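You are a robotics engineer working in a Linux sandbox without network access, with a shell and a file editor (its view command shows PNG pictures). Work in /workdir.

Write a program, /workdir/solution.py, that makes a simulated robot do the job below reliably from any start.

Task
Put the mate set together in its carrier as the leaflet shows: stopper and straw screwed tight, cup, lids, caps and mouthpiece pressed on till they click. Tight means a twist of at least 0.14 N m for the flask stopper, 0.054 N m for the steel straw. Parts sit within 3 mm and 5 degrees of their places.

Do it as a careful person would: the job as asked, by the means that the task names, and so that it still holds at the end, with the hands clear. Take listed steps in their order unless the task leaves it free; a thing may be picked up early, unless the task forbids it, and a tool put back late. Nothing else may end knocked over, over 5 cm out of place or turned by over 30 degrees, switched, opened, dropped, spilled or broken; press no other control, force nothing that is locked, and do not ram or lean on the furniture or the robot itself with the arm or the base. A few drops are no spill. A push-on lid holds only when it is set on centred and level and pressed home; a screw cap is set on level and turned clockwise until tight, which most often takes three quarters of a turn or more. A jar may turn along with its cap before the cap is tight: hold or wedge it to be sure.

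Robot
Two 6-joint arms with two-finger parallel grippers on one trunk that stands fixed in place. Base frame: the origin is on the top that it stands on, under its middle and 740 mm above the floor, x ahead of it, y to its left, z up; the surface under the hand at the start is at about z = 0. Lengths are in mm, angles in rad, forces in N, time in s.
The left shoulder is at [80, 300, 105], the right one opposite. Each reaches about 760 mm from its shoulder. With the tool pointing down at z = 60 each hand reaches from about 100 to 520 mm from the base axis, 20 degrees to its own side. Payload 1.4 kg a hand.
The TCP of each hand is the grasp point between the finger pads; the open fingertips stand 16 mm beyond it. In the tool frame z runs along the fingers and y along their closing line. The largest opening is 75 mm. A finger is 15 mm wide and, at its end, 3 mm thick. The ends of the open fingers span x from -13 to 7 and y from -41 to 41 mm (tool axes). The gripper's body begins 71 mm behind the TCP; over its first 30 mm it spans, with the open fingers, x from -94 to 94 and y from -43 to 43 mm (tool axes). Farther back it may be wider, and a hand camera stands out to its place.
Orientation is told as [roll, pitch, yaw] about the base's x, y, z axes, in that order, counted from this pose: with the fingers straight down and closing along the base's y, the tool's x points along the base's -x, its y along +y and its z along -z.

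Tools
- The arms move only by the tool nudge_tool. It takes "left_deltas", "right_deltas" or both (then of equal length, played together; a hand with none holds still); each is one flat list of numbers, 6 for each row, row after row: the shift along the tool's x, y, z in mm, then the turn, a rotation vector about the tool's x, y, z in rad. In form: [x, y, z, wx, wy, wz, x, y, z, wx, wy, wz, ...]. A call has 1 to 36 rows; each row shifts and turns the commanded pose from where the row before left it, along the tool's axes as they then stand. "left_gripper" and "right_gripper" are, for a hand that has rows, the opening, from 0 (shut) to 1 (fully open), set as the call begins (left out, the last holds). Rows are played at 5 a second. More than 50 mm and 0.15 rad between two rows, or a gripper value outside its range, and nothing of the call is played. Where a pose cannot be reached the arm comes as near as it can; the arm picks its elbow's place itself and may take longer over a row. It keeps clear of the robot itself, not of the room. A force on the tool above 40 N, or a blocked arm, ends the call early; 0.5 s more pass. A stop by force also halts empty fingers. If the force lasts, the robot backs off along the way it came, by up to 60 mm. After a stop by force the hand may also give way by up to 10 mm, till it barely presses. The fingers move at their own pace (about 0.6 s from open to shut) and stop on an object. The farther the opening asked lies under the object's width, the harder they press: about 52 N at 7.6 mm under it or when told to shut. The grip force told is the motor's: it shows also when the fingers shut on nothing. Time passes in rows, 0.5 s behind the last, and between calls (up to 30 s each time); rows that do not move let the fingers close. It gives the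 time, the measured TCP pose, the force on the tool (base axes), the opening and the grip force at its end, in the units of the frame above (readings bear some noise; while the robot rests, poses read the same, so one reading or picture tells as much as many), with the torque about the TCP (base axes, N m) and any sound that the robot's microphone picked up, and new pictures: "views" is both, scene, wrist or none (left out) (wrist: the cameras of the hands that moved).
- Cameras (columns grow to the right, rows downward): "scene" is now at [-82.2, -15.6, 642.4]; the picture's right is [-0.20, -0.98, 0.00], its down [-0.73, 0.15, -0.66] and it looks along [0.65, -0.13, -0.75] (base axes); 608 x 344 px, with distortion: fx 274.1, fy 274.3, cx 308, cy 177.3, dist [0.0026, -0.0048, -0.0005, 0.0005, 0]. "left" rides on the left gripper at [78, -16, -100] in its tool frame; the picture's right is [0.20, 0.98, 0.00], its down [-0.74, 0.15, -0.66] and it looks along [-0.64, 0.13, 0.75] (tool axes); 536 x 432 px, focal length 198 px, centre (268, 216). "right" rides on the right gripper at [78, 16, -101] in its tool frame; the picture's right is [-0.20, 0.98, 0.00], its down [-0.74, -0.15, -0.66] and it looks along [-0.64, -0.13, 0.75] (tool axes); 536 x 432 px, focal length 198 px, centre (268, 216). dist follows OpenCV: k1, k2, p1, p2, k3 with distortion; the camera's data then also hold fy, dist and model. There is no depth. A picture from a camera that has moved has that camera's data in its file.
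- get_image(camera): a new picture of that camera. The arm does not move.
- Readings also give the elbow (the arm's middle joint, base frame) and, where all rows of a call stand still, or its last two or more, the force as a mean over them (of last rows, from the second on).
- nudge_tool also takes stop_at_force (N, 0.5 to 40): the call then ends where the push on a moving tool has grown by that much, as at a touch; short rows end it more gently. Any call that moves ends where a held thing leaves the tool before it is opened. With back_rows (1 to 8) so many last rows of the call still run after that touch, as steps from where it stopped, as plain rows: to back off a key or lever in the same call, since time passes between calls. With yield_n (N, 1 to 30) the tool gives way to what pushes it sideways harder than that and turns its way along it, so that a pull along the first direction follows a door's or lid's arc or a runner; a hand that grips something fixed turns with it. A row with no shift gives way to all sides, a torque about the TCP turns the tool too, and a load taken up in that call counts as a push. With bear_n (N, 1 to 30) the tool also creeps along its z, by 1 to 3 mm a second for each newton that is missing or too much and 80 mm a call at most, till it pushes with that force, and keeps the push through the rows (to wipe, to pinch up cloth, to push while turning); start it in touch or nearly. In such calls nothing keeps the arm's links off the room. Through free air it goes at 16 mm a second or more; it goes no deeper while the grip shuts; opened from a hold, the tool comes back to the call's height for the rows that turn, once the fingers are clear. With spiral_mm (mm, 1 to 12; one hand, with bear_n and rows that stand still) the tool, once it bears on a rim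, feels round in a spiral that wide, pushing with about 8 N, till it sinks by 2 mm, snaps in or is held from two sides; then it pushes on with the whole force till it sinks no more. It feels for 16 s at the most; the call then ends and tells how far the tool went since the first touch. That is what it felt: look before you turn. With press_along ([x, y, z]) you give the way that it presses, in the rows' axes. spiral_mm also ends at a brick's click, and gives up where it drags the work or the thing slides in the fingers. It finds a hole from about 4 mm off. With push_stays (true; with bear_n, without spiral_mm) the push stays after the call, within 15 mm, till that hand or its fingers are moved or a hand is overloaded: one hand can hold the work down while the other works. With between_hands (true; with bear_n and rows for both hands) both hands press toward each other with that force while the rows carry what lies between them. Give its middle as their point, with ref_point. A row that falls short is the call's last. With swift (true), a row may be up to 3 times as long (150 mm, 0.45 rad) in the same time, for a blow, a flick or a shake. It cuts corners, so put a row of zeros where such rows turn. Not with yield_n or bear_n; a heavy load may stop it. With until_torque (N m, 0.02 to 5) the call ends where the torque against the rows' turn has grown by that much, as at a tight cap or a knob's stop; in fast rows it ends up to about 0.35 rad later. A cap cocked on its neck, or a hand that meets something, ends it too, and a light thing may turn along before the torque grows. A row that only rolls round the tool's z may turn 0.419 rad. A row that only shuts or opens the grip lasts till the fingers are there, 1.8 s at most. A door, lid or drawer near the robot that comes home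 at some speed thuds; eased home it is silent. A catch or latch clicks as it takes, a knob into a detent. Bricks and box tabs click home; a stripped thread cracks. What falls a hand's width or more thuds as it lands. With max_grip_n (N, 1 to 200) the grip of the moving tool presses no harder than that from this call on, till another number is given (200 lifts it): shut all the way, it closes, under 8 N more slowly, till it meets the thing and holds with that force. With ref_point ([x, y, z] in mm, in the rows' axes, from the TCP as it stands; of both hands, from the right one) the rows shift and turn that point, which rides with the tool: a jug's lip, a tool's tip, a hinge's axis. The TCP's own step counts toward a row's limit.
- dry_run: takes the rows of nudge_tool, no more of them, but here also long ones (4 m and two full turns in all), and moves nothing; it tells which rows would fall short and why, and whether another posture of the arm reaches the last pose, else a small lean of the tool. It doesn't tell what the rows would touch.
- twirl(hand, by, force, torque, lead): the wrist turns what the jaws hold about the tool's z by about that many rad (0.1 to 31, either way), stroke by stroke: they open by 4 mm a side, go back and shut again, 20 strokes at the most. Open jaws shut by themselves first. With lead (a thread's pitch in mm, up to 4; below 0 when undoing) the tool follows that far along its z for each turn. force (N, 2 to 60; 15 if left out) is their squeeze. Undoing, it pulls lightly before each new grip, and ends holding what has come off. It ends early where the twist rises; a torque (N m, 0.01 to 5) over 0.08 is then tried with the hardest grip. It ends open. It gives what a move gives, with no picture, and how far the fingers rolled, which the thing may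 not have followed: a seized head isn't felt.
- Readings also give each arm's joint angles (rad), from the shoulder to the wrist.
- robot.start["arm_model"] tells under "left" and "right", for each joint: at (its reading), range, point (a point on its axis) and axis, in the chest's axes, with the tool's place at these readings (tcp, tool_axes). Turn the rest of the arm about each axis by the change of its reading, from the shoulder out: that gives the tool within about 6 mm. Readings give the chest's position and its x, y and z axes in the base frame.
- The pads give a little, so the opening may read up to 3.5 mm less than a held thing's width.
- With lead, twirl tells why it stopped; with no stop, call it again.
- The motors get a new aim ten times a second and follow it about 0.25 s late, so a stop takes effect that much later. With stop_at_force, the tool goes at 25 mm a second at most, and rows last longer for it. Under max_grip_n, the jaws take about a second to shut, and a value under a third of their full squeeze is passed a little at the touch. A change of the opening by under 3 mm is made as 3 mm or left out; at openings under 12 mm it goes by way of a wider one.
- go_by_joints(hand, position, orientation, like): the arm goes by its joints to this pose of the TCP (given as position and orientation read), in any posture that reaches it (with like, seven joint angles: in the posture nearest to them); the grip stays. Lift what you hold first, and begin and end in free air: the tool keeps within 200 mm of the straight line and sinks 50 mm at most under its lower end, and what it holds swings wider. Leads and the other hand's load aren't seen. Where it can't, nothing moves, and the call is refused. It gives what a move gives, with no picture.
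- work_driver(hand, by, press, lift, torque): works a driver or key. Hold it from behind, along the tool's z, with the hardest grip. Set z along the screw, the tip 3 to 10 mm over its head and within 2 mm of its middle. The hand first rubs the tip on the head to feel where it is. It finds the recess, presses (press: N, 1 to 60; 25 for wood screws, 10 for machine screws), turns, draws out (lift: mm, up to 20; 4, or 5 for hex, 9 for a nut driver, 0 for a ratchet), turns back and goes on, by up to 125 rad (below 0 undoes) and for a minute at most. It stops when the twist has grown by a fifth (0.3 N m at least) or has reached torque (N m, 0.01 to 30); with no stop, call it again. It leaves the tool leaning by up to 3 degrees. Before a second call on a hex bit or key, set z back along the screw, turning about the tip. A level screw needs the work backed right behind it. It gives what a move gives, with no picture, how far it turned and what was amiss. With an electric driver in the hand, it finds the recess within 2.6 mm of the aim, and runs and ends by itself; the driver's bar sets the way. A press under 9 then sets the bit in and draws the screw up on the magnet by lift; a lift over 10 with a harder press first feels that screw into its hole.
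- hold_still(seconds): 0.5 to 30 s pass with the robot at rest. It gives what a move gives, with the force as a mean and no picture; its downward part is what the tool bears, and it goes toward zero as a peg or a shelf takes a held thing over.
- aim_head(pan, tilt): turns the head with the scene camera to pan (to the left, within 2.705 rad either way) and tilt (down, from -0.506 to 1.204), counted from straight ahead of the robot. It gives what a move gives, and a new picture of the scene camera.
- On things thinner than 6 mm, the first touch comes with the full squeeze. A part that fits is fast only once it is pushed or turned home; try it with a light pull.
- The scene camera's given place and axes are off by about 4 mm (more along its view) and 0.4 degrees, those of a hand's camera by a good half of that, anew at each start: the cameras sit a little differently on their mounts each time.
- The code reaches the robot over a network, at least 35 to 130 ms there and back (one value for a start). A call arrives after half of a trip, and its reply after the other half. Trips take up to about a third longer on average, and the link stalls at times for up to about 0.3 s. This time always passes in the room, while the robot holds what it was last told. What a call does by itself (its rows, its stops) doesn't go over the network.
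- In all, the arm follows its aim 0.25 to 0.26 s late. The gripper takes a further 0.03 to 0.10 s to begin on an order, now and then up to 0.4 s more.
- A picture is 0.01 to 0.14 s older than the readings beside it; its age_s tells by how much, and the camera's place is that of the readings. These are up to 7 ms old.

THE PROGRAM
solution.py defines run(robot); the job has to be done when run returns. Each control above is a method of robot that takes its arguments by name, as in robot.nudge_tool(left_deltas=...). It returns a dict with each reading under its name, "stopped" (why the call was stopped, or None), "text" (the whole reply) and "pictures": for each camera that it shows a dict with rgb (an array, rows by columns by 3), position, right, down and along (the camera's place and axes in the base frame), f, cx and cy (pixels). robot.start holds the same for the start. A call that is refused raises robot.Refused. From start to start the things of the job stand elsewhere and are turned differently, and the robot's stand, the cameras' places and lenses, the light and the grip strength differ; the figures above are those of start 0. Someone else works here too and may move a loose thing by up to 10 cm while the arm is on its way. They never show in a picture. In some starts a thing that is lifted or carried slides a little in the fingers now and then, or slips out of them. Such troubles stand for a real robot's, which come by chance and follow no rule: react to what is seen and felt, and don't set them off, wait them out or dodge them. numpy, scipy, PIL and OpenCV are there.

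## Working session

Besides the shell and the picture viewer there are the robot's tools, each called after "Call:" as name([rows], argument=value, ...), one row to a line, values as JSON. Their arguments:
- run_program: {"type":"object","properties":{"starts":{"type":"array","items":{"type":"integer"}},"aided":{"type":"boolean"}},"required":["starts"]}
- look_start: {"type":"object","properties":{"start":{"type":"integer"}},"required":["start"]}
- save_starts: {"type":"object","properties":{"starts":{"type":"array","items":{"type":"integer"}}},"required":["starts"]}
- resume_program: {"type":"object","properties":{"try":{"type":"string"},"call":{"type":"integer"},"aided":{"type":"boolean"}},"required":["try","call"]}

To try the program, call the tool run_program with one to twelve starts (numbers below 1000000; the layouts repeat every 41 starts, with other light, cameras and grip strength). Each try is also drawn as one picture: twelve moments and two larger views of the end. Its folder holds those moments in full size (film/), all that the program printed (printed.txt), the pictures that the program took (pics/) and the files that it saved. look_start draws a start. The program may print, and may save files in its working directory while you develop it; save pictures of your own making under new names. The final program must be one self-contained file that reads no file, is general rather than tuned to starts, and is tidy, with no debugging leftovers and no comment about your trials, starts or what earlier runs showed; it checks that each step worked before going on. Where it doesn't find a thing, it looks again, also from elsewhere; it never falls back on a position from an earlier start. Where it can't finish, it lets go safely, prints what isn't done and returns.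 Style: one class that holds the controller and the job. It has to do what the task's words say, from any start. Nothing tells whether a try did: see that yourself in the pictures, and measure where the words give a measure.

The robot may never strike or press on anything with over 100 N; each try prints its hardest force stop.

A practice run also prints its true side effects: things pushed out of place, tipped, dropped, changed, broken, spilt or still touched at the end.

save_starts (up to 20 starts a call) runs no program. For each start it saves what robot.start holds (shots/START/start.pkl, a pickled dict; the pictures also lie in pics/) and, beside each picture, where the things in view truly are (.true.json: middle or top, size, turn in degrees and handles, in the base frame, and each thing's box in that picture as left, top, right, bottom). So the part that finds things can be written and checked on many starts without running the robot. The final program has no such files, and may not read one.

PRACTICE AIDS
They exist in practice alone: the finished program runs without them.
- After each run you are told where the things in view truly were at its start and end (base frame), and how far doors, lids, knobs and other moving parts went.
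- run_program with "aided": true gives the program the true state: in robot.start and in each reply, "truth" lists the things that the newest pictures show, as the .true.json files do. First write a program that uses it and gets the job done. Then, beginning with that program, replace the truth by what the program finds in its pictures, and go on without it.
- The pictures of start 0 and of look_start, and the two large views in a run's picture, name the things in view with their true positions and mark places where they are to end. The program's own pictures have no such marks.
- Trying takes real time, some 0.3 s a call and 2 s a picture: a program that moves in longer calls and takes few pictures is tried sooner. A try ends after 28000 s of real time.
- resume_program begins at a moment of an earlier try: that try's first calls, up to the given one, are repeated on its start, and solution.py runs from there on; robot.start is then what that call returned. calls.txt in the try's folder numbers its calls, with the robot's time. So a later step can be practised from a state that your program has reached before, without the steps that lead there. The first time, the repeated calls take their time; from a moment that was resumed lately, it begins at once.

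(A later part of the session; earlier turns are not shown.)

```bash
cd /workdir && timeout 550 python mock.py smoke 2>&1 | cut -c1-200 | tail -8; (python mock.py $(seq 0 20) > o1.txt 2>&1 &) ; (python mock.py $(seq 21 40) > o2.txt 2>&1 &) ; cat src/10_geometry.py src/22_parts.py
```

```text
, [0.03491, 3.10669], [-2.05949, 2.05949]], 'point': [[60.0, -300.0, -40.9], [80.0, -299.8, 0.0], [80.0, -299.8, 0.0], [195.6, -299.0, 237.4], [447.2, -297.3, 256.1], [484.8, -297.0, 181.1], [444.4, -
    12 relocated flask by 1  [600.  155.2]
    12 identify flask 1 views [(67, 0, 0), (25, 90, 17), (-1, 90, -71)]  

"""Puts the mate set together in its carrier, in the order of the leaflet.

One Kalman filter holds the errors of both arms, of the three cameras and the places of all things.  It is fed by
fitting the known shapes of the things to the edges in the pictures.  Hand poses are (x, y, z, yaw, tilt) in the
corrected base frame; lengths are in mm and angles in rad.
"""
import copy
import re
from types import SimpleNamespace

import cv2
import numpy as np
from scipy.linalg import block_diag
from scipy.spatial import ConvexHull
from scipy.spatial.transform import Rotation

DEG = np.pi / 180
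UP = np.array([0.0, 0.0, 1.0])
CIRCLE = np.array([[np.cos(angle), np.sin(angle), 0] for angle in np.arange(12) * np.pi / 6])


# ---------------------------------------------------------------------------------------------------------- geometry

def unit(v):
    return v / (np.linalg.norm(v, axis=-1, keepdims=True) + 1e-12)


def spin(axis, angle):
    """Rotation matrices about the x (0), y (1) or z (2) axis."""
    i, j = (axis + 1) % 3, (axis + 2) % 3
    m = np.zeros(np.shape(angle) + (3, 3))
    m[..., axis, axis] = 1
    m[..., i, i] = m[..., j, j] = np.cos(angle)
    m[..., j, i] = np.sin(angle)
    m[..., i, j] = -m[..., j, i]
    return m


def frame(position=(0, 0, 0), axes=None):
    """4 x 4 frames from positions and rotation matrices."""
    position = np.asarray(position, float)
    t = np.zeros(position.shape[:-1] + (4, 4))
    t[..., :3, :3] = np.eye(3) if axes is None else axes
    t[..., :3, 3] = position
    t[..., 3, 3] = 1
    return t


def standing(x, y, yaw=0.0):
    return frame([x, y, 0], spin(2, yaw))


def displaced(step):
    """The frames of shifts followed by rotation vectors."""
    return frame(step[..., :3], Rotation.from_rotvec(step[..., 3:]).as_matrix())


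def rotation_vector(axes):
    return Rotation.from_matrix(axes).as_rotvec()


def to_world(t, points):
    return np.asarray(points, float) @ t[:3, :3].T + t[:3, 3]


def to_local(t, points):
    return (np.asarray(points, float) - t[:3, 3]) @ t[:3, :3]


def heading(t):
    return np.arctan2(t[1, 0], t[0, 0])


def bearing_of(place):
    return float(np.arctan2(place[1], place[0]))


def wrapped(angle, period=2 * np.pi):
    return (angle + period / 2) % period - period / 2


def squared_up(axes):
    u, _, v = np.linalg.svd(axes)
    return u @ v


def corners(low, high):
    return np.array([[x, y, z] for x in (low[0], high[0]) for y in (low[1], high[1]) for z in (low[2], high[2])], float)


# --------------------------------------------------------------------------------------------------------- the robot

HANDS = {"left": 1, "right": -1}
OTHER = {"left": "right", "right": "left"}
FINGERS_DOWN = np.diag([-1.0, 1.0, -1.0])
UPPER_ARM, FOREARM, CRANK = 264.0, np.hypot(245, 60), np.arctan2(60, 245)
WRIST_LINK, TOOL_OFFSET = 74.0, np.array([44.0, 0.0, 166.3])
JOINT_LOW = np.array([-2.0, -1.536, 0.35, -1.536, -1.536, -2.059])
JOINT_HIGH = np.array([2.0, 2.059, 3.054, 1.536, 1.536, 2.059])
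STIFFNESS = np.array([80, 80, 80, 10, 10, 10]) * 1000.0
BACKLASH = np.array([0.008, 0.02, 0.02, 0.018, 0.012, 0.01])
WIDEST = 75.0
MOUNTS = {hand: frame([78, -16 * side, -100.5], squared_up(np.array(
    [[0.202 * side, 0.979, 0], [-0.739, 0.152 * side, -0.657], [-0.643, 0.133 * side, 0.754]]).T))
    for hand, side in HANDS.items()}


def arm_base(hand):
    return np.array([60.0, 299.9 * HANDS[hand], 105.0])


def sided(hand, poses):
    """Poses that are given for the left hand, for either hand."""
    return poses * [1, HANDS[hand], 1, HANDS[hand], 1]


def tool_frame(pose):
    """Tool frames of poses (x, y, z, yaw, tilt); the tilt swings the fingers from straight down toward the yaw."""
    pose = np.asarray(pose, float)
    return frame(pose[..., :3], spin(2, pose[..., 3]) @ spin(1, -pose[..., 4]) @ FINGERS_DOWN)


def pose_of(t):
    yaw = np.arctan2(-t[0, 1], t[1, 1])
    along = t[0, 2] * np.cos(yaw) + t[1, 2] * np.sin(yaw)
    return np.r_[t[:3, 3], yaw, np.arctan2(along, -t[2, 2])]


def link_frames(hand, q):
    """Frames of the upper arm, the forearm, the wrist and the tool at the joint angles q."""
    swing = spin(2, q[..., 0])
    pitch = np.cumsum(q[..., 1:4], axis=-1)
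    upper, fore, wrist = (swing @ spin(1, pitch[..., k]) for k in range(3))
    shoulder = arm_base(hand) + 20 * swing[..., 0]
    elbow = shoulder + UPPER_ARM * upper[..., 2]
    knuckle = elbow + fore @ [-60, 0, 245] + WRIST_LINK * wrist[..., 2]
    tool = wrist @ spin(0, q[..., 4]) @ spin(2, q[..., 5])
    return frame(shoulder, upper), frame(elbow, fore), frame(knuckle, wrist), frame(knuckle + tool @ TOOL_OFFSET, tool)


def joint_angles(hand, t):
    """Joint angles for tool frames; beyond the arm's reach the elbow comes out stretched past its limit."""
    knuckle = t[..., :3, 3] - t[..., :3, :3] @ TOOL_OFFSET - arm_base(hand)
    swing = np.arctan2(knuckle[..., 1], knuckle[..., 0])
    m = spin(2, -swing) @ t[..., :3, :3]
    pitch = np.arctan2(m[..., 0, 2], m[..., 2, 2]) % (2 * np.pi)
    out = np.hypot(knuckle[..., 0], knuckle[..., 1]) - 20 - WRIST_LINK * np.sin(pitch)
    up = knuckle[..., 2] - WRIST_LINK * np.cos(pitch)
    bend = np.arccos(np.clip((out ** 2 + up ** 2 - UPPER_ARM ** 2 - FOREARM ** 2) / (2 * UPPER_ARM * FOREARM), -1, 1))
    lift = np.arctan2(out, up) - np.arctan2(FOREARM * np.sin(bend), UPPER_ARM + FOREARM * np.cos(bend))
    return np.stack([swing, lift, bend + CRANK, pitch - lift - bend - CRANK, -np.arcsin(np.clip(m[..., 1, 2], -1, 1)),
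                     np.arctan2(m[..., 1, 0], m[..., 1, 1])], -1)


def deflections(hand, q):
    """How far the command must lie from the joint angles q for each newton that the TCP pushes down."""
    heights = link_frames(hand, q[..., None, :] + 1e-4 * np.eye(7, 6))[3][..., 2, 3]
    return (heights[..., 6:] - heights[..., :6]) / 1e-4 / STIFFNESS


def gravity_loads(q):
    """The share of a typical load that each joint bears at the joint angles q."""
    pitch = np.cumsum(q[..., 1:4], axis=-1)
    wrist, elbow = np.sin(pitch[..., 2]), np.sin(pitch[..., 1] - CRANK)
    none = np.zeros_like(wrist)
    return np.stack([none, 1.6 * np.sin(pitch[..., 0]) + elbow + 0.2 * wrist - 1.5, elbow + 0.2 * wrist - 1,
                     wrist - 0.4, np.tanh(8 * np.sin(q[..., 4])), none], -1)


def chain_of_balls(start, end, radius, count):
    return np.c_[np.linspace(start, end, count), np.full(count, radius)]


ARM_BALLS = (
    chain_of_balls([0, 0, 70], [0, 0, UPPER_ARM], 42, 6),
    np.r_[chain_of_balls([-25, 0, -5], [-60, 0, 0], 44, 2), chain_of_balls([-60, 0, 45], [-60, 0, 245], 36, 7)],
    np.r_[chain_of_balls([-70, 0, 0], [0, 0, 0], 37, 3), chain_of_balls([-25, 0, -40], [0, 0, -40], 34, 2)])
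FINGER_BALLS = np.array([
    [6, 1.5, 12, 2.5], [0, 1.5, 14, 2.5], [-8, 1.5, 9, 2.5], [6, 2, 3, 3], [-4, 2, 2, 3], [-16, 2, -1, 3],
    [5, 3, -6, 3.5], [-8, 2.5, -8, 3.5], [-21, 2.5, -10, 3.5], [4, 4, -15, 4.5], [-11, 4, -17, 4.5], [-27, 4, -19, 4.5],
    [3, 6, -25, 6.5], [-13, 6, -27, 6.5], [-32, 6, -29, 6.5], [1, 9, -37, 9], [-18, 9, -39, 9], [-38, 9, -41, 9],
    [-1, 12, -54, 12.5], [-20, 12, -56, 12.5], [-38, 12, -58, 12.5], [-56, 12, -62, 12.5], [2, 17, -69, 9],
    [-70, 17, -70, 10], [-85, 17, -74, 10]], float)
PALM_BALLS = np.array([[x, y, -78, 14] for x in (-4, -23, -43, -63, -82) for y in (-38, -19, 0, 19, 38)]
                      + [[-44, 0, -108, 33], [-44, 0, -138, 33]], float)
FINGER_BLOCKS = (
    np.array([[9, 0, 13], [0, 0, 17], [-9, 0, 11], [-20, 0, -2], [9, 2, 13], [0, 3, 17], [9, 7.5, -13], [9, 0, -13],
              [-27, 4, -13], [-27, 0, -13]], float),
    np.array([[9, 7.5, -13], [9, 0, -13], [-27, 4, -13], [-27, 0, -13], [10, 24, -54], [10, 3, -56], [10, 24, -72],
              [10, 3, -72], [-68, 0, -72], [-68, 24, -72], [-46, 0, -37]], float))


def hand_blocks(hand, opening):
    """Convex blocks that make up the gripper, in the tool frame."""
    half = opening / 2
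    fingers = [(block + [0, half, 0]) * [1, side, 1] for block in FINGER_BLOCKS for side in (1, -1)]
    palm = [corners([-88, -52, -88], [-10, 44, -65]), corners([-40, -24 - half, -77], [8, 36 - half, -64]),
            corners([-92, half - 36, -77], [-40, 24 + half, -64]), corners([-75, -36, -166], [-12, 32, -86])]
    return fingers + [block * [1, -HANDS[hand], 1] for block in palm]


def hand_balls(hand, opening):
    """Balls (x, y, z, radius) that cover the gripper and its camera, in the tool frame."""
    finger = FINGER_BALLS + [0, opening / 2, 0, 0]
    lens = MOUNTS[hand][:3, 3] - 10 * MOUNTS[hand][:3, 2]
    return np.r_[finger, finger * [1, -1, 1, 1], PALM_BALLS, chain_of_balls([-10, 0, -132], lens, 9, 6), [np.r_[lens, 22]]]


def prism(x, y, top, radius=0.0, length=0.0, width=0.0, yaw=0.0, foot=-1000.0):
    """An upright obstacle whose plan is a rectangle of these half sides, grown by the radius."""
    return [x, y, np.cos(yaw), np.sin(yaw), length, width, radius, foot, top]


def prism_gaps(centres, radii, girths, prisms, enough):
    """Gaps, up to enough, between balls and the nearest prism; a girth sweeps a ball round a level circle."""
    points = centres.reshape(-1, 3)
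    radii, girths = (np.broadcast_to(v, centres.shape[:-1]).ravel() for v in (radii, girths))
    gaps = np.full(len(points), enough, float)
    prisms = np.reshape(prisms, (-1, 9))
    reach = radii + girths + enough
    low, high = points.T - reach, points.T + reach
    span = np.hypot(prisms[:, 4], prisms[:, 5]) + prisms[:, 6]
    first, last = np.c_[prisms[:, :2] - span[:, None], prisms[:, 7]], np.c_[prisms[:, :2] + span[:, None], prisms[:, 8]]
    for k in np.flatnonzero((first < high.max(1)).all(1) & (last > low.min(1)).all(1)):
        near = np.flatnonzero((low[2] < last[k, 2]) & (low[1] < last[k, 1]) & (high[1] > first[k, 1])
                              & (low[0] < last[k, 0]) & (high[0] > first[k, 0]))
        if len(near):
            x, y, cos, sin, length, width, rounding, foot, top = prisms[k]
            dx, dy, z = (points[near] - [x, y, 0]).T
            along, across = np.abs(dx * cos + dy * sin) - length, np.abs(dy * cos - dx * sin) - width
            level = np.hypot(np.maximum(along, 0), np.maximum(across, 0)) + np.minimum(np.maximum(along, across), 0)
            level, height = level - rounding - girths[near], np.maximum(z - top, foot - z)
            gap = np.hypot(np.maximum(level, 0), np.maximum(height, 0)) + np.minimum(np.maximum(level, height), 0)
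            gaps[near] = np.minimum(gaps[near], gap - radii[near])
    return gaps.reshape(centres.shape[:-1])


BODY_BALLS = np.concatenate([chain_of_balls([0, 0, 10], [0, 0, 60], 56, 2), chain_of_balls([0, 0, 90], [-160, 0, 480], 28, 14)]
                            + [chain_of_balls([60, 300 * side, 20], [70, 300 * side, 125], 50, 4) for side in HANDS.values()])
PLAY = np.array([0.15, 0.15, 0.2, 0.2, 0.2, 0.15]) * DEG
FIXTURES = [prism(0, 0, 90, 56), prism(-5, 0, 700, 38)] + [
    obstacle for side in HANDS.values() for obstacle in (prism(60, 300 * side, 160, 58), prism(60, 300 * side, 20, 0, 38, 102))]


def pinch_at(height, width, skew=0.0, give=6.0):
    """A grip round a point of a part's axis, square to it or askew; the fingers close to the width, or by the give less."""
    return SimpleNamespace(point=height * UP, width=width, skew=skew, give=give)


def odd_pinches(name):
    """Pairs of a doubt and a grip that is good enough to carry a part that lies."""
    form, found = SHAPES[name], []
    side = np.r_[np.linspace(form.profile[:-1], form.profile[1:], 30).reshape(-1, 2),
                 np.c_[np.hypot(*form.edges[:, :2].T), form.edges[:, 2]]]
    for share in (0.3, 0.5, 0.7, 0.9):
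        for skew in np.arange(8) * np.pi / 8:
            across, along = ((np.r_[side, side * [-1, 1]] - [0, share * form.height]) @ spin(2, skew)[:2, :2]).T
            span = np.r_[across[np.abs(along) < 8], 0]
            width = 2 * np.abs(span).max()
            if width - 8 < np.ptp(span) and 6 < width < WIDEST - 6:
                found.append((abs(np.sin(2 * skew)) + 2 * abs(share - 0.5), pinch_at(share * form.height, width, skew, width - 4)))
    return found


def part(base, height, depth, grip, squeeze, tilt, fit="loose", rest=0.0, twist=0.0, pitch=0.0, x=0.0, weight=0.0):
    """A part sits on its base at the height, after entering by the depth; unfastened, it rests higher.

    It is pinched at (height, width), best with the hand at this tilt.  A screwed one is tight at the twist.
    """
    return SimpleNamespace(base=base, seat=frame([x, 0, height]), depth=depth, pinch=pinch_at(*grip), squeeze=squeeze, tilt=tilt,
                           fit=fit, rest=rest, twist=twist, pitch=pitch, weight=weight)


def resting_place(base, seat, depth=0.0):
    return SimpleNamespace(base=base, seat=seat, depth=depth, rest=0.0)


def pinching(pinch, t, yaw, tilt):
    """The poses, at these yaws and tilts, that have the fingertips at the point of a pinch on a part at the frame t."""
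    poses = np.stack(np.broadcast_arrays(*to_world(t, pinch.point), yaw, tilt), -1)
    poses[..., 2] = np.maximum(poses[..., 2], 8)
    poses[..., :3] -= PINCH * tool_frame(poses)[..., :3, 2]
    return poses


def pocketed(x, grip, squeeze, tilt, weight):
    return part("carrier", FLOOR, DECK - FLOOR, grip, squeeze, tilt, x=x, weight=weight)


def fallen(stuff, middle, leans=(90, 180)):
    """A fallen part shows a stuff round this height on its axis, and it rests at one of these leans, in degrees."""
    return SimpleNamespace(stuff=stuff, middle=middle, leans=np.multiply(leans, DEG))


def outline_of(name, t):
    return to_world(t, SHAPES[name].edges[:, :3])


def leaning(name, lean):
    """The frame of a part that touches the table and leans toward x, with its middle over the origin."""
    t = frame(axes=spin(1, lean)) @ frame(-FALLEN[name].middle * UP)
    return frame(-outline_of(name, t)[:, 2].min() * UP) @ t


def upright(t):
    return t[2, 2] > 0.95


def lying(t):
    return abs(t[2, 2]) < 0.95


def pairings(picks, places, slack):
    """For rows of holds: the merits of going from each to each, and the lean by which the part then misses its posture."""
    miss = wrapped(picks[:, 6, None] - places[:, 6])
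    miss = np.sign(miss) * np.maximum(np.abs(miss) - 0.051, 0)
    return np.where(np.abs(miss) <= slack, np.minimum(picks[:, 5, None], places[:, 5]) - 15 * np.abs(miss), -99), miss


FLOOR = 14.0
PARTS = {
    "sugar tin": pocketed(POCKETS["sugar tin"][0], (60, 44), 30, 0.3, 0.7),
    "yerba tin": pocketed(POCKETS["yerba tin"][0], (77, 54), 30, 0.35, 1.0),
    "flask": pocketed(POCKETS["flask"][0], (127, 57.6), 60, 0.6, 1.8),
    "filter": pocketed(SLOT, (45.5, 13.9), 25, 0.3, 0.0),
    "mate cup": pocketed(POCKETS["mate cup"][0], (49, 56.5), 40, 0.3, 1.0),
    "straw": part("filter", 44.2, 7.4, (75, 14.4), 35, 0.1, "screw", 3.4, 0.054, 1.1),
    "stopper": part("flask", 171.2, 13.5, (23.5, 37.4), 35, 0.5, "screw", 9.0, 0.14, 3.0),
    "yellow lid": part("sugar tin", 71.4, 6.2, (16.3, 44), 45, 0.2, "push", 1.0),
    "green lid": part("yerba tin", 93.3, 6.2, (16.3, 53.8), 45, 0.2, "push", 1.0),
    "steel cup": part("flask", 157.0, 27.7, (34, 58), 40, 0.5, "push", 1.0),
    "mouthpiece": part("straw", 114.8, 12.7, (11, 13.5), 35, 0.4, "push", 9.0),
    "yellow cap": part("yellow lid", 29.0, 11.2, (10.8, 22), 35, 0.2, "push", 1.0),
    "green cap": part("green lid", 29.0, 11.2, (10.8, 26.7), 35, 0.2, "push", 1.0)}
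FALLEN = {
    "sugar tin": fallen("yellow", 20), "yerba tin": fallen("green", 25), "flask": fallen("red", 45, [90]),
    "filter": fallen("speck", 26, [86]), "mate cup": fallen("olive", 38, [84, 180]), "straw": fallen("brass", 78, [90]),
    "stopper": fallen("black", 17, [76, 90, 180]), "steel cup": fallen("speck", 26),
    "yellow lid": fallen("yellow", 17, [123, 90, 180]), "green lid": fallen("green", 17, [128, 90, 180]),
    "mouthpiece": fallen("blue", 12), "yellow cap": fallen("yellow", 8), "green cap": fallen("green", 8)}
STEPS = (("sugar tin", "yerba tin", "flask"), ("filter", "mate cup"), ("straw", "stopper"), ("yellow lid", "green lid"),
         ("steel cup",), ("mouthpiece", "yellow cap", "green cap"))
TILTS, ALL_TILTS, SWINGS = np.arange(0, 1.35, 0.1), np.arange(-1, 1.45, 0.1), np.arange(-1.8, 1.81, 0.2)
SLIPS = ((0.6, 0.008, 0.0), (3, 0.012, 0.08), (3, 0.08, 0.16), (12, 0.012, 0.18), (12, 0.2, 0.28))
FIRMEST, PINCH, LIFT, CAUTION = 36.0, 11.0, 40.0, 6.0
```

```bash
cd /workdir && cat src/30_state.py src/40_motion.py
```

```text
class MateSetJob:
    """The controller and the job."""

    def __init__(self, robot):
        self.robot = robot
        self.rng = np.random.default_rng(0)
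        self.mean, self.cov, self.slots = np.zeros(0), np.zeros((0, 0)), {}
        self.things, self.sounds, self.views, self.way_back = {}, set(), [], None
        self.missed, self.strayed, self.fallen = set(), set(), set()
        self.left, self.fastened, self.reason, self.caution = list(PARTS), set(), None, CAUTION
        self.pinch = {name: part.pinch for name, part in PARTS.items()}
        self.joints, self.opening, self.aim, self.mounts = {}, {}, {}, {}
        self.lag = {hand: np.zeros(6) for hand in HANDS}
        for hand in HANDS:
            self.add_unknowns((hand, "offset"), np.array([1.3, 1.2, 1.5, 2.0, 1.0, 2.5]) * DEG)
            self.add_unknowns((hand, "sag"), np.array([0, 0.25, 0.5, 0.6, 0.2, 0]) * DEG)
            self.add_unknowns((hand, "play"), PLAY)
            self.add_unknowns((hand, "base"), [7, 7, 7])
            self.add_unknowns((hand, "camera"), [1.7, 1.7, 2.9] + [0.18 * DEG] * 3)
        self.add_unknowns(("scene", "camera"), [4, 4, 7] + [0.45 * DEG] * 3)
        self.take_reading(robot.start)
        for hand in HANDS:
            self.aim[hand] = self.read_frame(hand)

    # ------------------------------------------------------------------------------------------------- the estimate

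    def add_unknowns(self, key, spread):
        """Gives the filter unknowns with mean zero and this spread, in place of earlier ones under the same key."""
        if key not in self.slots:
            self.slots[key] = slice(len(self.mean), len(self.mean) + len(spread))
            self.mean, self.cov = np.pad(self.mean, (0, len(spread))), np.pad(self.cov, (0, len(spread)))
        slot = self.slots[key]
        self.mean[slot] = self.cov[slot, :] = self.cov[:, slot] = 0
        self.loosen(key, spread)

    def loosen(self, key, spread):
        """Adds a spread, or a covariance, to that of some unknowns."""
        slot = self.slots[key]
        self.cov[slot, slot] += spread if np.ndim(spread) == 2 else np.diag(np.square(spread))

    def loosen_stack(self, name):
        """Allows for the part at the bottom of a stack having shifted or leaned in the carrier; with the straw on it leans far."""
        while name in PARTS and name in self.things and self.things[name].parent != "carrier":
            name = self.things[name].parent
        if name in PARTS and name in self.things:
            lean = 0.008 if name != "filter" else 0.05 if "straw" in self.fastened else 0.02
            self.loosen(name, [0.5, 0.5, 0.3, lean, lean, 0])

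    def slip_spread(self, name, slide, swing):
        """The covariance of a held part that may have slid and swung between the pads by about so much."""
        closing = self.where(self.things[name].parent)[:3, 1] @ self.where(name)[:3, :3]
        along, lever = np.outer(closing, closing), np.eye(6)
        lever[:3, 3:] = np.cross(np.eye(3), self.pinch[name].point)
        return lever @ block_diag(min(slide, SHAPES[name].height / 6) ** 2 * (np.eye(3) - 0.9 * along),
                                  swing ** 2 * (along + 0.05 * np.eye(3))) @ lever.T

    def unknowns(self, key, state=None):
        return (self.mean if state is None else state)[..., self.slots[key]]

    def put(self, name, t, spread, parent=None):
        """Records that a thing is at the frame t and moves with the parent, a hand or another thing."""
        self.things[name] = SimpleNamespace(parent=parent, local=np.linalg.inv(self.where(parent)) @ t)
        self.add_unknowns(name, spread)
        self.missed.discard(name)
        self.fallen.discard(name)

    def lost(self, name):
        return name not in self.things or name in self.missed | self.fallen

    def where(self, name, state=None):
        """The true frame of a hand or a thing."""
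        if name is None:
            return np.eye(4)
        if name in HANDS:
            q = self.joints[name]
            t = link_frames(name, q + self.joint_errors(name, q, state))[3]
            t[..., :3, 3] += self.unknowns((name, "base"), state)
            return t
        thing = self.things[name]
        return self.where(thing.parent, state) @ thing.local @ displaced(self.unknowns(name, state))

    def joint_errors(self, hand, q, state=None):
        offset, sag, play = (self.unknowns((hand, key), state) for key in ("offset", "sag", "play"))
        return offset + play + sag * gravity_loads(q)

    def true_joints(self, hand, t):
        return joint_angles(hand, frame(-self.unknowns((hand, "base"))) @ t)

    def read_joints(self, hand, t):
        """The joint angles that read when the tool is truly at the frames t."""
        q = self.true_joints(hand, t)
        return q - self.joint_errors(hand, q - self.joint_errors(hand, q))

    def command_for(self, hand, t, push=0.0):
        """The frames to command so that the tool truly comes to the frames t, and pushes down there."""
        q, load = self.read_joints(hand, t), self.held(hand)
        q = q + self.lag[hand] + (push - (PARTS[load].weight if load else 0)) * deflections(hand, q)
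        return link_frames(hand, q.clip(JOINT_LOW + 0.006, JOINT_HIGH - 0.006))[3]

    def strength(self, hand, t):
        """How hard a hand can push down at the frames t before the command of a joint is out of its range."""
        q = self.read_joints(hand, t)
        rates = deflections(hand, q)
        return np.min((np.where(rates > 0, JOINT_HIGH - q, q - JOINT_LOW) - 0.02) / (np.abs(rates) + 1e-9), -1)

    def family(self, name):
        """A thing and all that moves with it."""
        return [name] + [member for child, thing in self.things.items() if thing.parent == name for member in self.family(child)]

    def held(self, hand):
        return next((name for name, thing in self.things.items() if thing.parent == hand), None)

    def read_frame(self, hand):
        axes = Rotation.from_euler("xyz", self.reading[hand + "_orientation"]).as_matrix() @ FINGERS_DOWN
        return frame(self.reading[hand + "_position"], axes)

    def take_reading(self, reply):
        """Takes in a reply; the play of a joint is forgotten as the joint moves."""
        self.reading = reply
        self.sounds.update(re.findall("[a-z]+", reply.get("heard") or ""))
        for hand in HANDS:
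            q = joint_angles(hand, self.read_frame(hand))
            kept = np.exp(-np.abs(q - self.joints.get(hand, q)).max() / 0.25)
            slot = self.slots[hand, "play"]
            self.mean[slot] *= kept
            self.cov[slot, :] *= kept
            self.cov[:, slot] *= kept
            self.loosen((hand, "play"), PLAY * np.sqrt(1 - kept ** 2))
            self.joints[hand], self.opening[hand] = q, reply[hand + "_opening"]
        return reply

    # -------------------------------------------------------------------------------------------------------- moving

    def play(self, hand, rows, opening=None, **options):
        """Plays rows in as many calls as they need; tells whether all were played."""
        if opening is not None:
            options[hand + "_gripper"] = float(np.clip(opening / WIDEST, 0, 1))
        for first in range(0, len(rows), 36):
            options[hand + "_deltas"] = [float(v) for v in np.ravel(rows[first:first + 36])]
            reply = self.take_reading(self.robot.nudge_tool(**options))
            if reply["stopped"] or "out of reach" in reply["text"]:
                self.aim[hand] = self.read_frame(hand)
                return False
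        return True

    def command(self, hand, aims, stride=35.0, rest=1, **options):
        """Shifts the commanded frame through the aims; tells whether it got to the last one unstopped."""
        rows = []
        for aim in aims:
            step = np.linalg.inv(self.aim[hand]) @ aim
            turn = rotation_vector(step[:3, :3])
            count = int(max(np.linalg.norm(step[:3, 3]) / stride, np.linalg.norm(turn) / 0.14)) + 1
            rows += [np.r_[Rotation.from_rotvec(-turn * k / count).apply(step[:3, 3]), turn] / count for k in range(count)]
            self.aim[hand] = aim
        return self.play(hand, rows + [np.zeros(6)] * rest, **options)

    def move(self, hand, t, push=0.0, **options):
        """Moves the tool straight to a true frame, where it is to push down so hard."""
        return self.command(hand, [self.command_for(hand, t, push)], **options)

    def settle(self, hand, t, point=(0, 0, 0), within=0.6, tries=4):
        """Comes down to a true frame, each time from the same side, till the joints' lag is known at a point of the tool."""
        goal = self.read_joints(hand, t)
        back = self.read_joints(hand, frame(11 * UP) @ t) - goal
        back = np.copysign(np.maximum(np.abs(back), BACKLASH), back + 1e-4)
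        for attempt in range(tries):
            way = joint_angles(hand, self.command_for(hand, t)) + np.outer([1, 0.8, 0.45, 0.2, 0.06, 0], back)
            if not self.command(hand, link_frames(hand, way.clip(JOINT_LOW, JOINT_HIGH))[3], rest=2):
                raise RuntimeError(f"the {hand} hand was stopped short of its place")
            miss = (to_world(self.where(hand), point) - to_world(t, point)) * [1, 1, 0.5]
            if np.linalg.norm(miss) < within or attempt == tries - 1:
                return np.linalg.norm(miss)
            self.lag[hand] += np.clip(goal - self.joints[hand], -0.03, 0.03) * (0.7 if attempt else 1)

    def set_fingers(self, hand, opening, **options):
        self.play(hand, np.zeros((2, 6)), opening=opening, **options)

    # ------------------------------------------------------------------------------------------------------ planning

    def balls(self, hand, q, opening, load=None):
        """Centres, radii and girths of the balls that cover an arm at the true joint angles q, its load last."""
        tool = hand_balls(hand, opening)
        girth = np.zeros(0)
        if load is not None:
            tool, girth = np.r_[tool, np.c_[load[:, :3], np.full(len(load), 4.0)]], load[:, 3]
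        groups = ARM_BALLS + (tool,)
        centres = np.concatenate([group[:, :3] @ np.swapaxes(t[..., :3, :3], -1, -2) + t[..., None, :3, 3]
                                  for group, t in zip(groups, link_frames(hand, q))], -2)
        radii = np.concatenate([group[:, 3] for group in groups])
        return centres + self.unknowns((hand, "base")), radii, np.pad(girth, (len(radii) - len(girth), 0))

    def load_of(self, name, grip, level):
        """Level discs (x, y, z, radius), in the tool frame, that cover a thing at the frame grip in that frame.

        Small ones all over its side serve for a thing that is not kept level.
        """
        form = SHAPES[name]
        centres = np.linspace(3, form.height - 3, int(form.height / (12 if level else 20)) + 2)[:, None] * UP
        if not level:
            centres = (centres[:, None] + (form.radius - 4) * CIRCLE[::2]).reshape(-1, 3)
        return np.c_[to_world(grip, centres), np.full(len(centres), form.radius - 3 if level else 2)]

    def present_load(self, hand):
        name = self.held(hand)
        return name and self.load_of(name, np.linalg.inv(self.where(hand)) @ self.where(name), upright(self.where(name)))

    def arm_prisms(self, hand, t=None, opening=None, margin=8.0):
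        """An arm as obstacles, where it is or with its tool at the frame t."""
        q = self.true_joints(hand, self.where(hand) if t is None else t)
        centres, radii, girths = self.balls(hand, q, self.opening[hand] if opening is None else opening, self.present_load(hand))
        radii = radii + np.maximum(margin, 28 * (np.arange(len(radii)) < len(ARM_BALLS[0]) + len(ARM_BALLS[1])))
        return [prism(x, y, z + 0.85 * r, 0.9 * r + g, foot=z - 0.85 * r) for (x, y, z), r, g in zip(centres, radii, girths)]

    def thing_prisms(self, name, t=None):
        t, prisms = self.where(name) if t is None else t, []
        if not upright(t):
            along = standing(0, 0, bearing_of(t[:3, 2]))
            low, high = np.percentile(to_local(along, outline_of(name, t)), [0, 100], axis=0)
            return [prism(*to_world(along, (low + high) / 2)[:2], high[2], 0, *(high - low)[:2] / 2, heading(along))]
        for x, y, _, _, length, width, radius, _, top in SHAPES[name].prisms:
            x, y, top = to_world(t, [x, y, top])
            prisms.append(prism(x, y, top, radius, length, width, heading(t)))
        return prisms

    def obstacles(self, hand=None, without=()):
        """The things that no hand holds and, for a given hand, the other arm."""
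        prisms = [p for name, thing in self.things.items() if name not in without and thing.parent not in HANDS
                  for p in self.thing_prisms(name)]
        return prisms + (self.arm_prisms(OTHER[hand]) if hand else [])

    def room(self, hand, t, opening, prisms, load=None, enough=40.0):
        """The least gap between an arm with its tool at the frames t and all else; negative where out of reach.

        The gaps of fingers and load count in full, the others less the caution; a joint near its end counts like a gap.
        """
        q = self.true_joints(hand, t.reshape(-1, 4, 4))
        angles = np.array([q, q - self.joint_errors(hand, q)])
        slack = np.minimum(angles - JOINT_LOW, JOINT_HIGH - angles).min((0, 2))
        room = np.minimum(slack * 250 + 1 - self.caution, enough)
        alive = np.flatnonzero(room > 0)
        if len(alive):
            centres, radii, girths = self.balls(hand, q[alive], opening, load)
            first = sum(map(len, ARM_BALLS))
            bulky = girths == 0
            bulky[first:first + 2 * len(FINGER_BALLS)] = False
            radii = radii + self.caution * bulky
            gaps = np.where(bulky | (girths > 0), centres[..., 2] - radii, enough)
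            gaps = np.minimum(gaps, prism_gaps(centres, radii, girths, prisms, enough))
            upper = len(ARM_BALLS[0])
            gaps[:, upper:] = np.minimum(gaps[:, upper:], prism_gaps(
                centres[:, upper:], radii[upper:], girths[upper:], FIXTURES, enough))
            own = np.linalg.norm(centres[:, first::2, None] - centres[:, None, :upper], axis=-1)
            own = (own - (radii + girths)[first::2, None] - radii[:upper]).min((1, 2))
            room[alive] = np.minimum.reduce([room[alive], gaps.min(1), own + self.caution])
        return room.reshape(t.shape[:-2])

    def cramped(self, reason):
        """The error for a lack of room; the tries after it make do with less."""
        self.caution = 0.0
        return RuntimeError(reason)

    def route(self, hand, start, goal, opening, prisms, load, patience=900):
        """Corner poses of a way that keeps clear of everything, or None; a load keeps its tilt and stays low."""
        start, goal = np.array(start, float), np.array(goal, float)
        base, scale = arm_base(hand)[:2], np.array([1, 1, 1, 130, 150])
        outward = np.array([bearing_of(pose[:2] - base) for pose in (start, goal)])
        start[3], goal[3] = outward + wrapped([start[3], goal[3]] - outward)
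        radius = np.mean([np.linalg.norm(pose[:2] - base) for pose in (start, goal)])
        bends = (start + goal) / 2, np.r_[base + radius * spin(2, outward.mean())[:2, 0], (start + goal)[2:] / 2]
        ends = self.room(hand, tool_frame([start, goal]), opening, prisms, load)
        if ends[1] < -2:
            return None

        def merit(way, pitch):
            marks = np.r_[0, np.cumsum(np.linalg.norm(np.diff(way, axis=0) * scale, axis=1) + 1e-6)]
            along = np.union1d(np.arange(0, marks[-1], pitch), marks)
            poses = np.stack([np.interp(along, marks, column) for column in way.T], -1)
            wanted = np.minimum(np.minimum(ends[0] - 2 + 0.15 * along, ends[1] - 2 + 0.15 * (marks[-1] - along)), 30)
            short = (wanted - self.room(hand, tool_frame(poses), opening, prisms, load))
            if np.any(short > np.maximum(0.7 * wanted, 1)):
                return -1000 - short.max()
            return -max(short.max(), 0) - 0.02 * marks[-1] - (0 if load is None else 0.05 * poses[:, 2].max())

        def lifted(pose, height, tilt):
            return np.r_[pose[:2], max(pose[2], height), pose[3], pose[4] if load is not None else max(pose[4], tilt)]

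        ways = [np.array([start, *(lifted(pose, height, tilt) for pose in (start, bend, goal)), goal]) for bend in bends
                for height, tilt in ((0, 0), (90, 0), (130, 0.1), (170, 0.3), (210, 0.45), (250, 0.6), (290, 0.75))]
        ranked = sorted(((merit(way, 25), k) for k, way in enumerate(ways)), reverse=True)
        for trial in range(patience):
            if trial % 30 == 0 and ranked[0][0] > -1000 and (trial >= 60 or ranked[0][0] > -30):
                score, k = ranked.pop(0)
                if merit(ways[k], 7) > score - 6:
                    return ways[k]
            way = ways[ranked[min(int(self.rng.exponential(2 + trial / 60)), len(ranked) - 1)][1]].copy()
            sway = np.array([70, 70, 45, 0.4, 0.2 * (load is None)]) * self.rng.choice([0.3, 1, 1.6])
            way[1:4] += self.rng.normal(size=(3, 5)) * sway * (self.rng.random((3, 1)) < 0.6)
            way[1:4, 2] = np.maximum(way[1:4, 2], min(start[2], goal[2]))
            ways.append(way)
            ranked = sorted(ranked + [(merit(way, 25), len(ways) - 1)], reverse=True)
        return None

    def passes(self, hand, goal):
        """Whether an empty hand readily finds a way to a pose."""
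        return self.route(hand, pose_of(self.where(hand)), goal, WIDEST, self.obstacles(hand), None, 60) is not None

    def travel(self, hand, goal, opening=None):
        """Takes a hand to a pose by a clear way, and sets the fingers as it starts."""
        width = self.opening[hand] if opening is None else opening
        for _ in range(4):
            way = self.route(hand, pose_of(self.where(hand)), goal, width, self.obstacles(hand), self.present_load(hand))
            if way is not None:
                break
        else:
            raise self.cramped(f"no clear way for the {hand} hand")
        stride = 22 if self.held(hand) else 36
        poses = []
        for a, b in zip(way[:-1], way[1:]):
            length = np.linalg.norm((b - a) * [1, 1, 1, 260, 260])
            if length > 1:
                share = np.linspace(0, 1, int(length / stride) + 3)[1:, None]
                poses += list(a + (b - a) * (0.5 * share + 0.5 * share ** 2 * (3 - 2 * share)))
        self.lag[hand] = np.zeros(6)
        aims = self.command_for(hand, tool_frame(poses or way[-1:]))
        if not self.command(hand, aims, stride=48, opening=opening):
            raise RuntimeError(f"the {hand} hand was stopped on its way")
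        if np.abs(self.joints[hand] - joint_angles(hand, aims[-1])).max() > 0.06:
            self.aim[hand] = self.read_frame(hand)
            self.command(hand, aims[-1:])

    def raised(self, hand, pose, by):
        """A pose that is higher by so much, and tilted no more than the wrist needs there."""
        options = pose + np.array([[0, 0, by, 0, tilt] for tilt in np.arange(30) * 0.03])
        return options[np.argmax(self.room(hand, tool_frame(options), WIDEST, [], enough=3))]

    def rise(self, hand, by):
        """Lifts an empty hand straight up."""
        pose = pose_of(self.where(hand))
        poses = [self.raised(hand, pose, z) for z in np.linspace(0, by, int(by / 13) + 2)[1:]]
        self.command(hand, self.command_for(hand, tool_frame(poses)))

    def park(self, hand):
        """Takes a hand to its own side, where it hides little and is out of the other's way."""
        if np.linalg.norm(self.where(hand)[:3, 3] - sided(hand, PARK)[:3]) > 50:
            self.travel(hand, sided(hand, PARK))

    def viewpoints(self, hand, target, prisms, near=140.0, far=260.0, low=0.15, high=1.0):
        """Poses from which a hand's camera sees the target clear of its own fingers, with its places there."""
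        count = 6000
        bearing, dip = self.rng.uniform(-np.pi, np.pi, count), self.rng.uniform(low, high, count)
        sight = np.c_[np.cos(dip) * np.cos(bearing), np.cos(dip) * np.sin(bearing), -np.sin(dip)]
        lens = target - sight * self.rng.uniform(near, far, (count, 1))
        poses = np.c_[np.zeros((count, 3)), bearing + self.rng.uniform(-0.7, 0.7, count), self.rng.uniform(0, 1.4, count)]
        camera = tool_frame(poses) @ MOUNTS[hand]
        poses[:, :3] = lens - camera[:, :3, 3]
        seen = np.einsum("nij,ni->nj", camera[:, :3, :3], sight)
        column, row = seen[:, 0] / seen[:, 2], seen[:, 1] / seen[:, 2]
        good = (seen[:, 2] > 0) & (np.abs(column) < 0.7) & (row > -0.7) & (row < -0.4) & (poses[:, 2] > 50)
        poses, lens = poses[good], lens[good]
        good = self.room(hand, tool_frame(poses), WIDEST, prisms, enough=20) >= 15
        return poses[good], lens[good]
```

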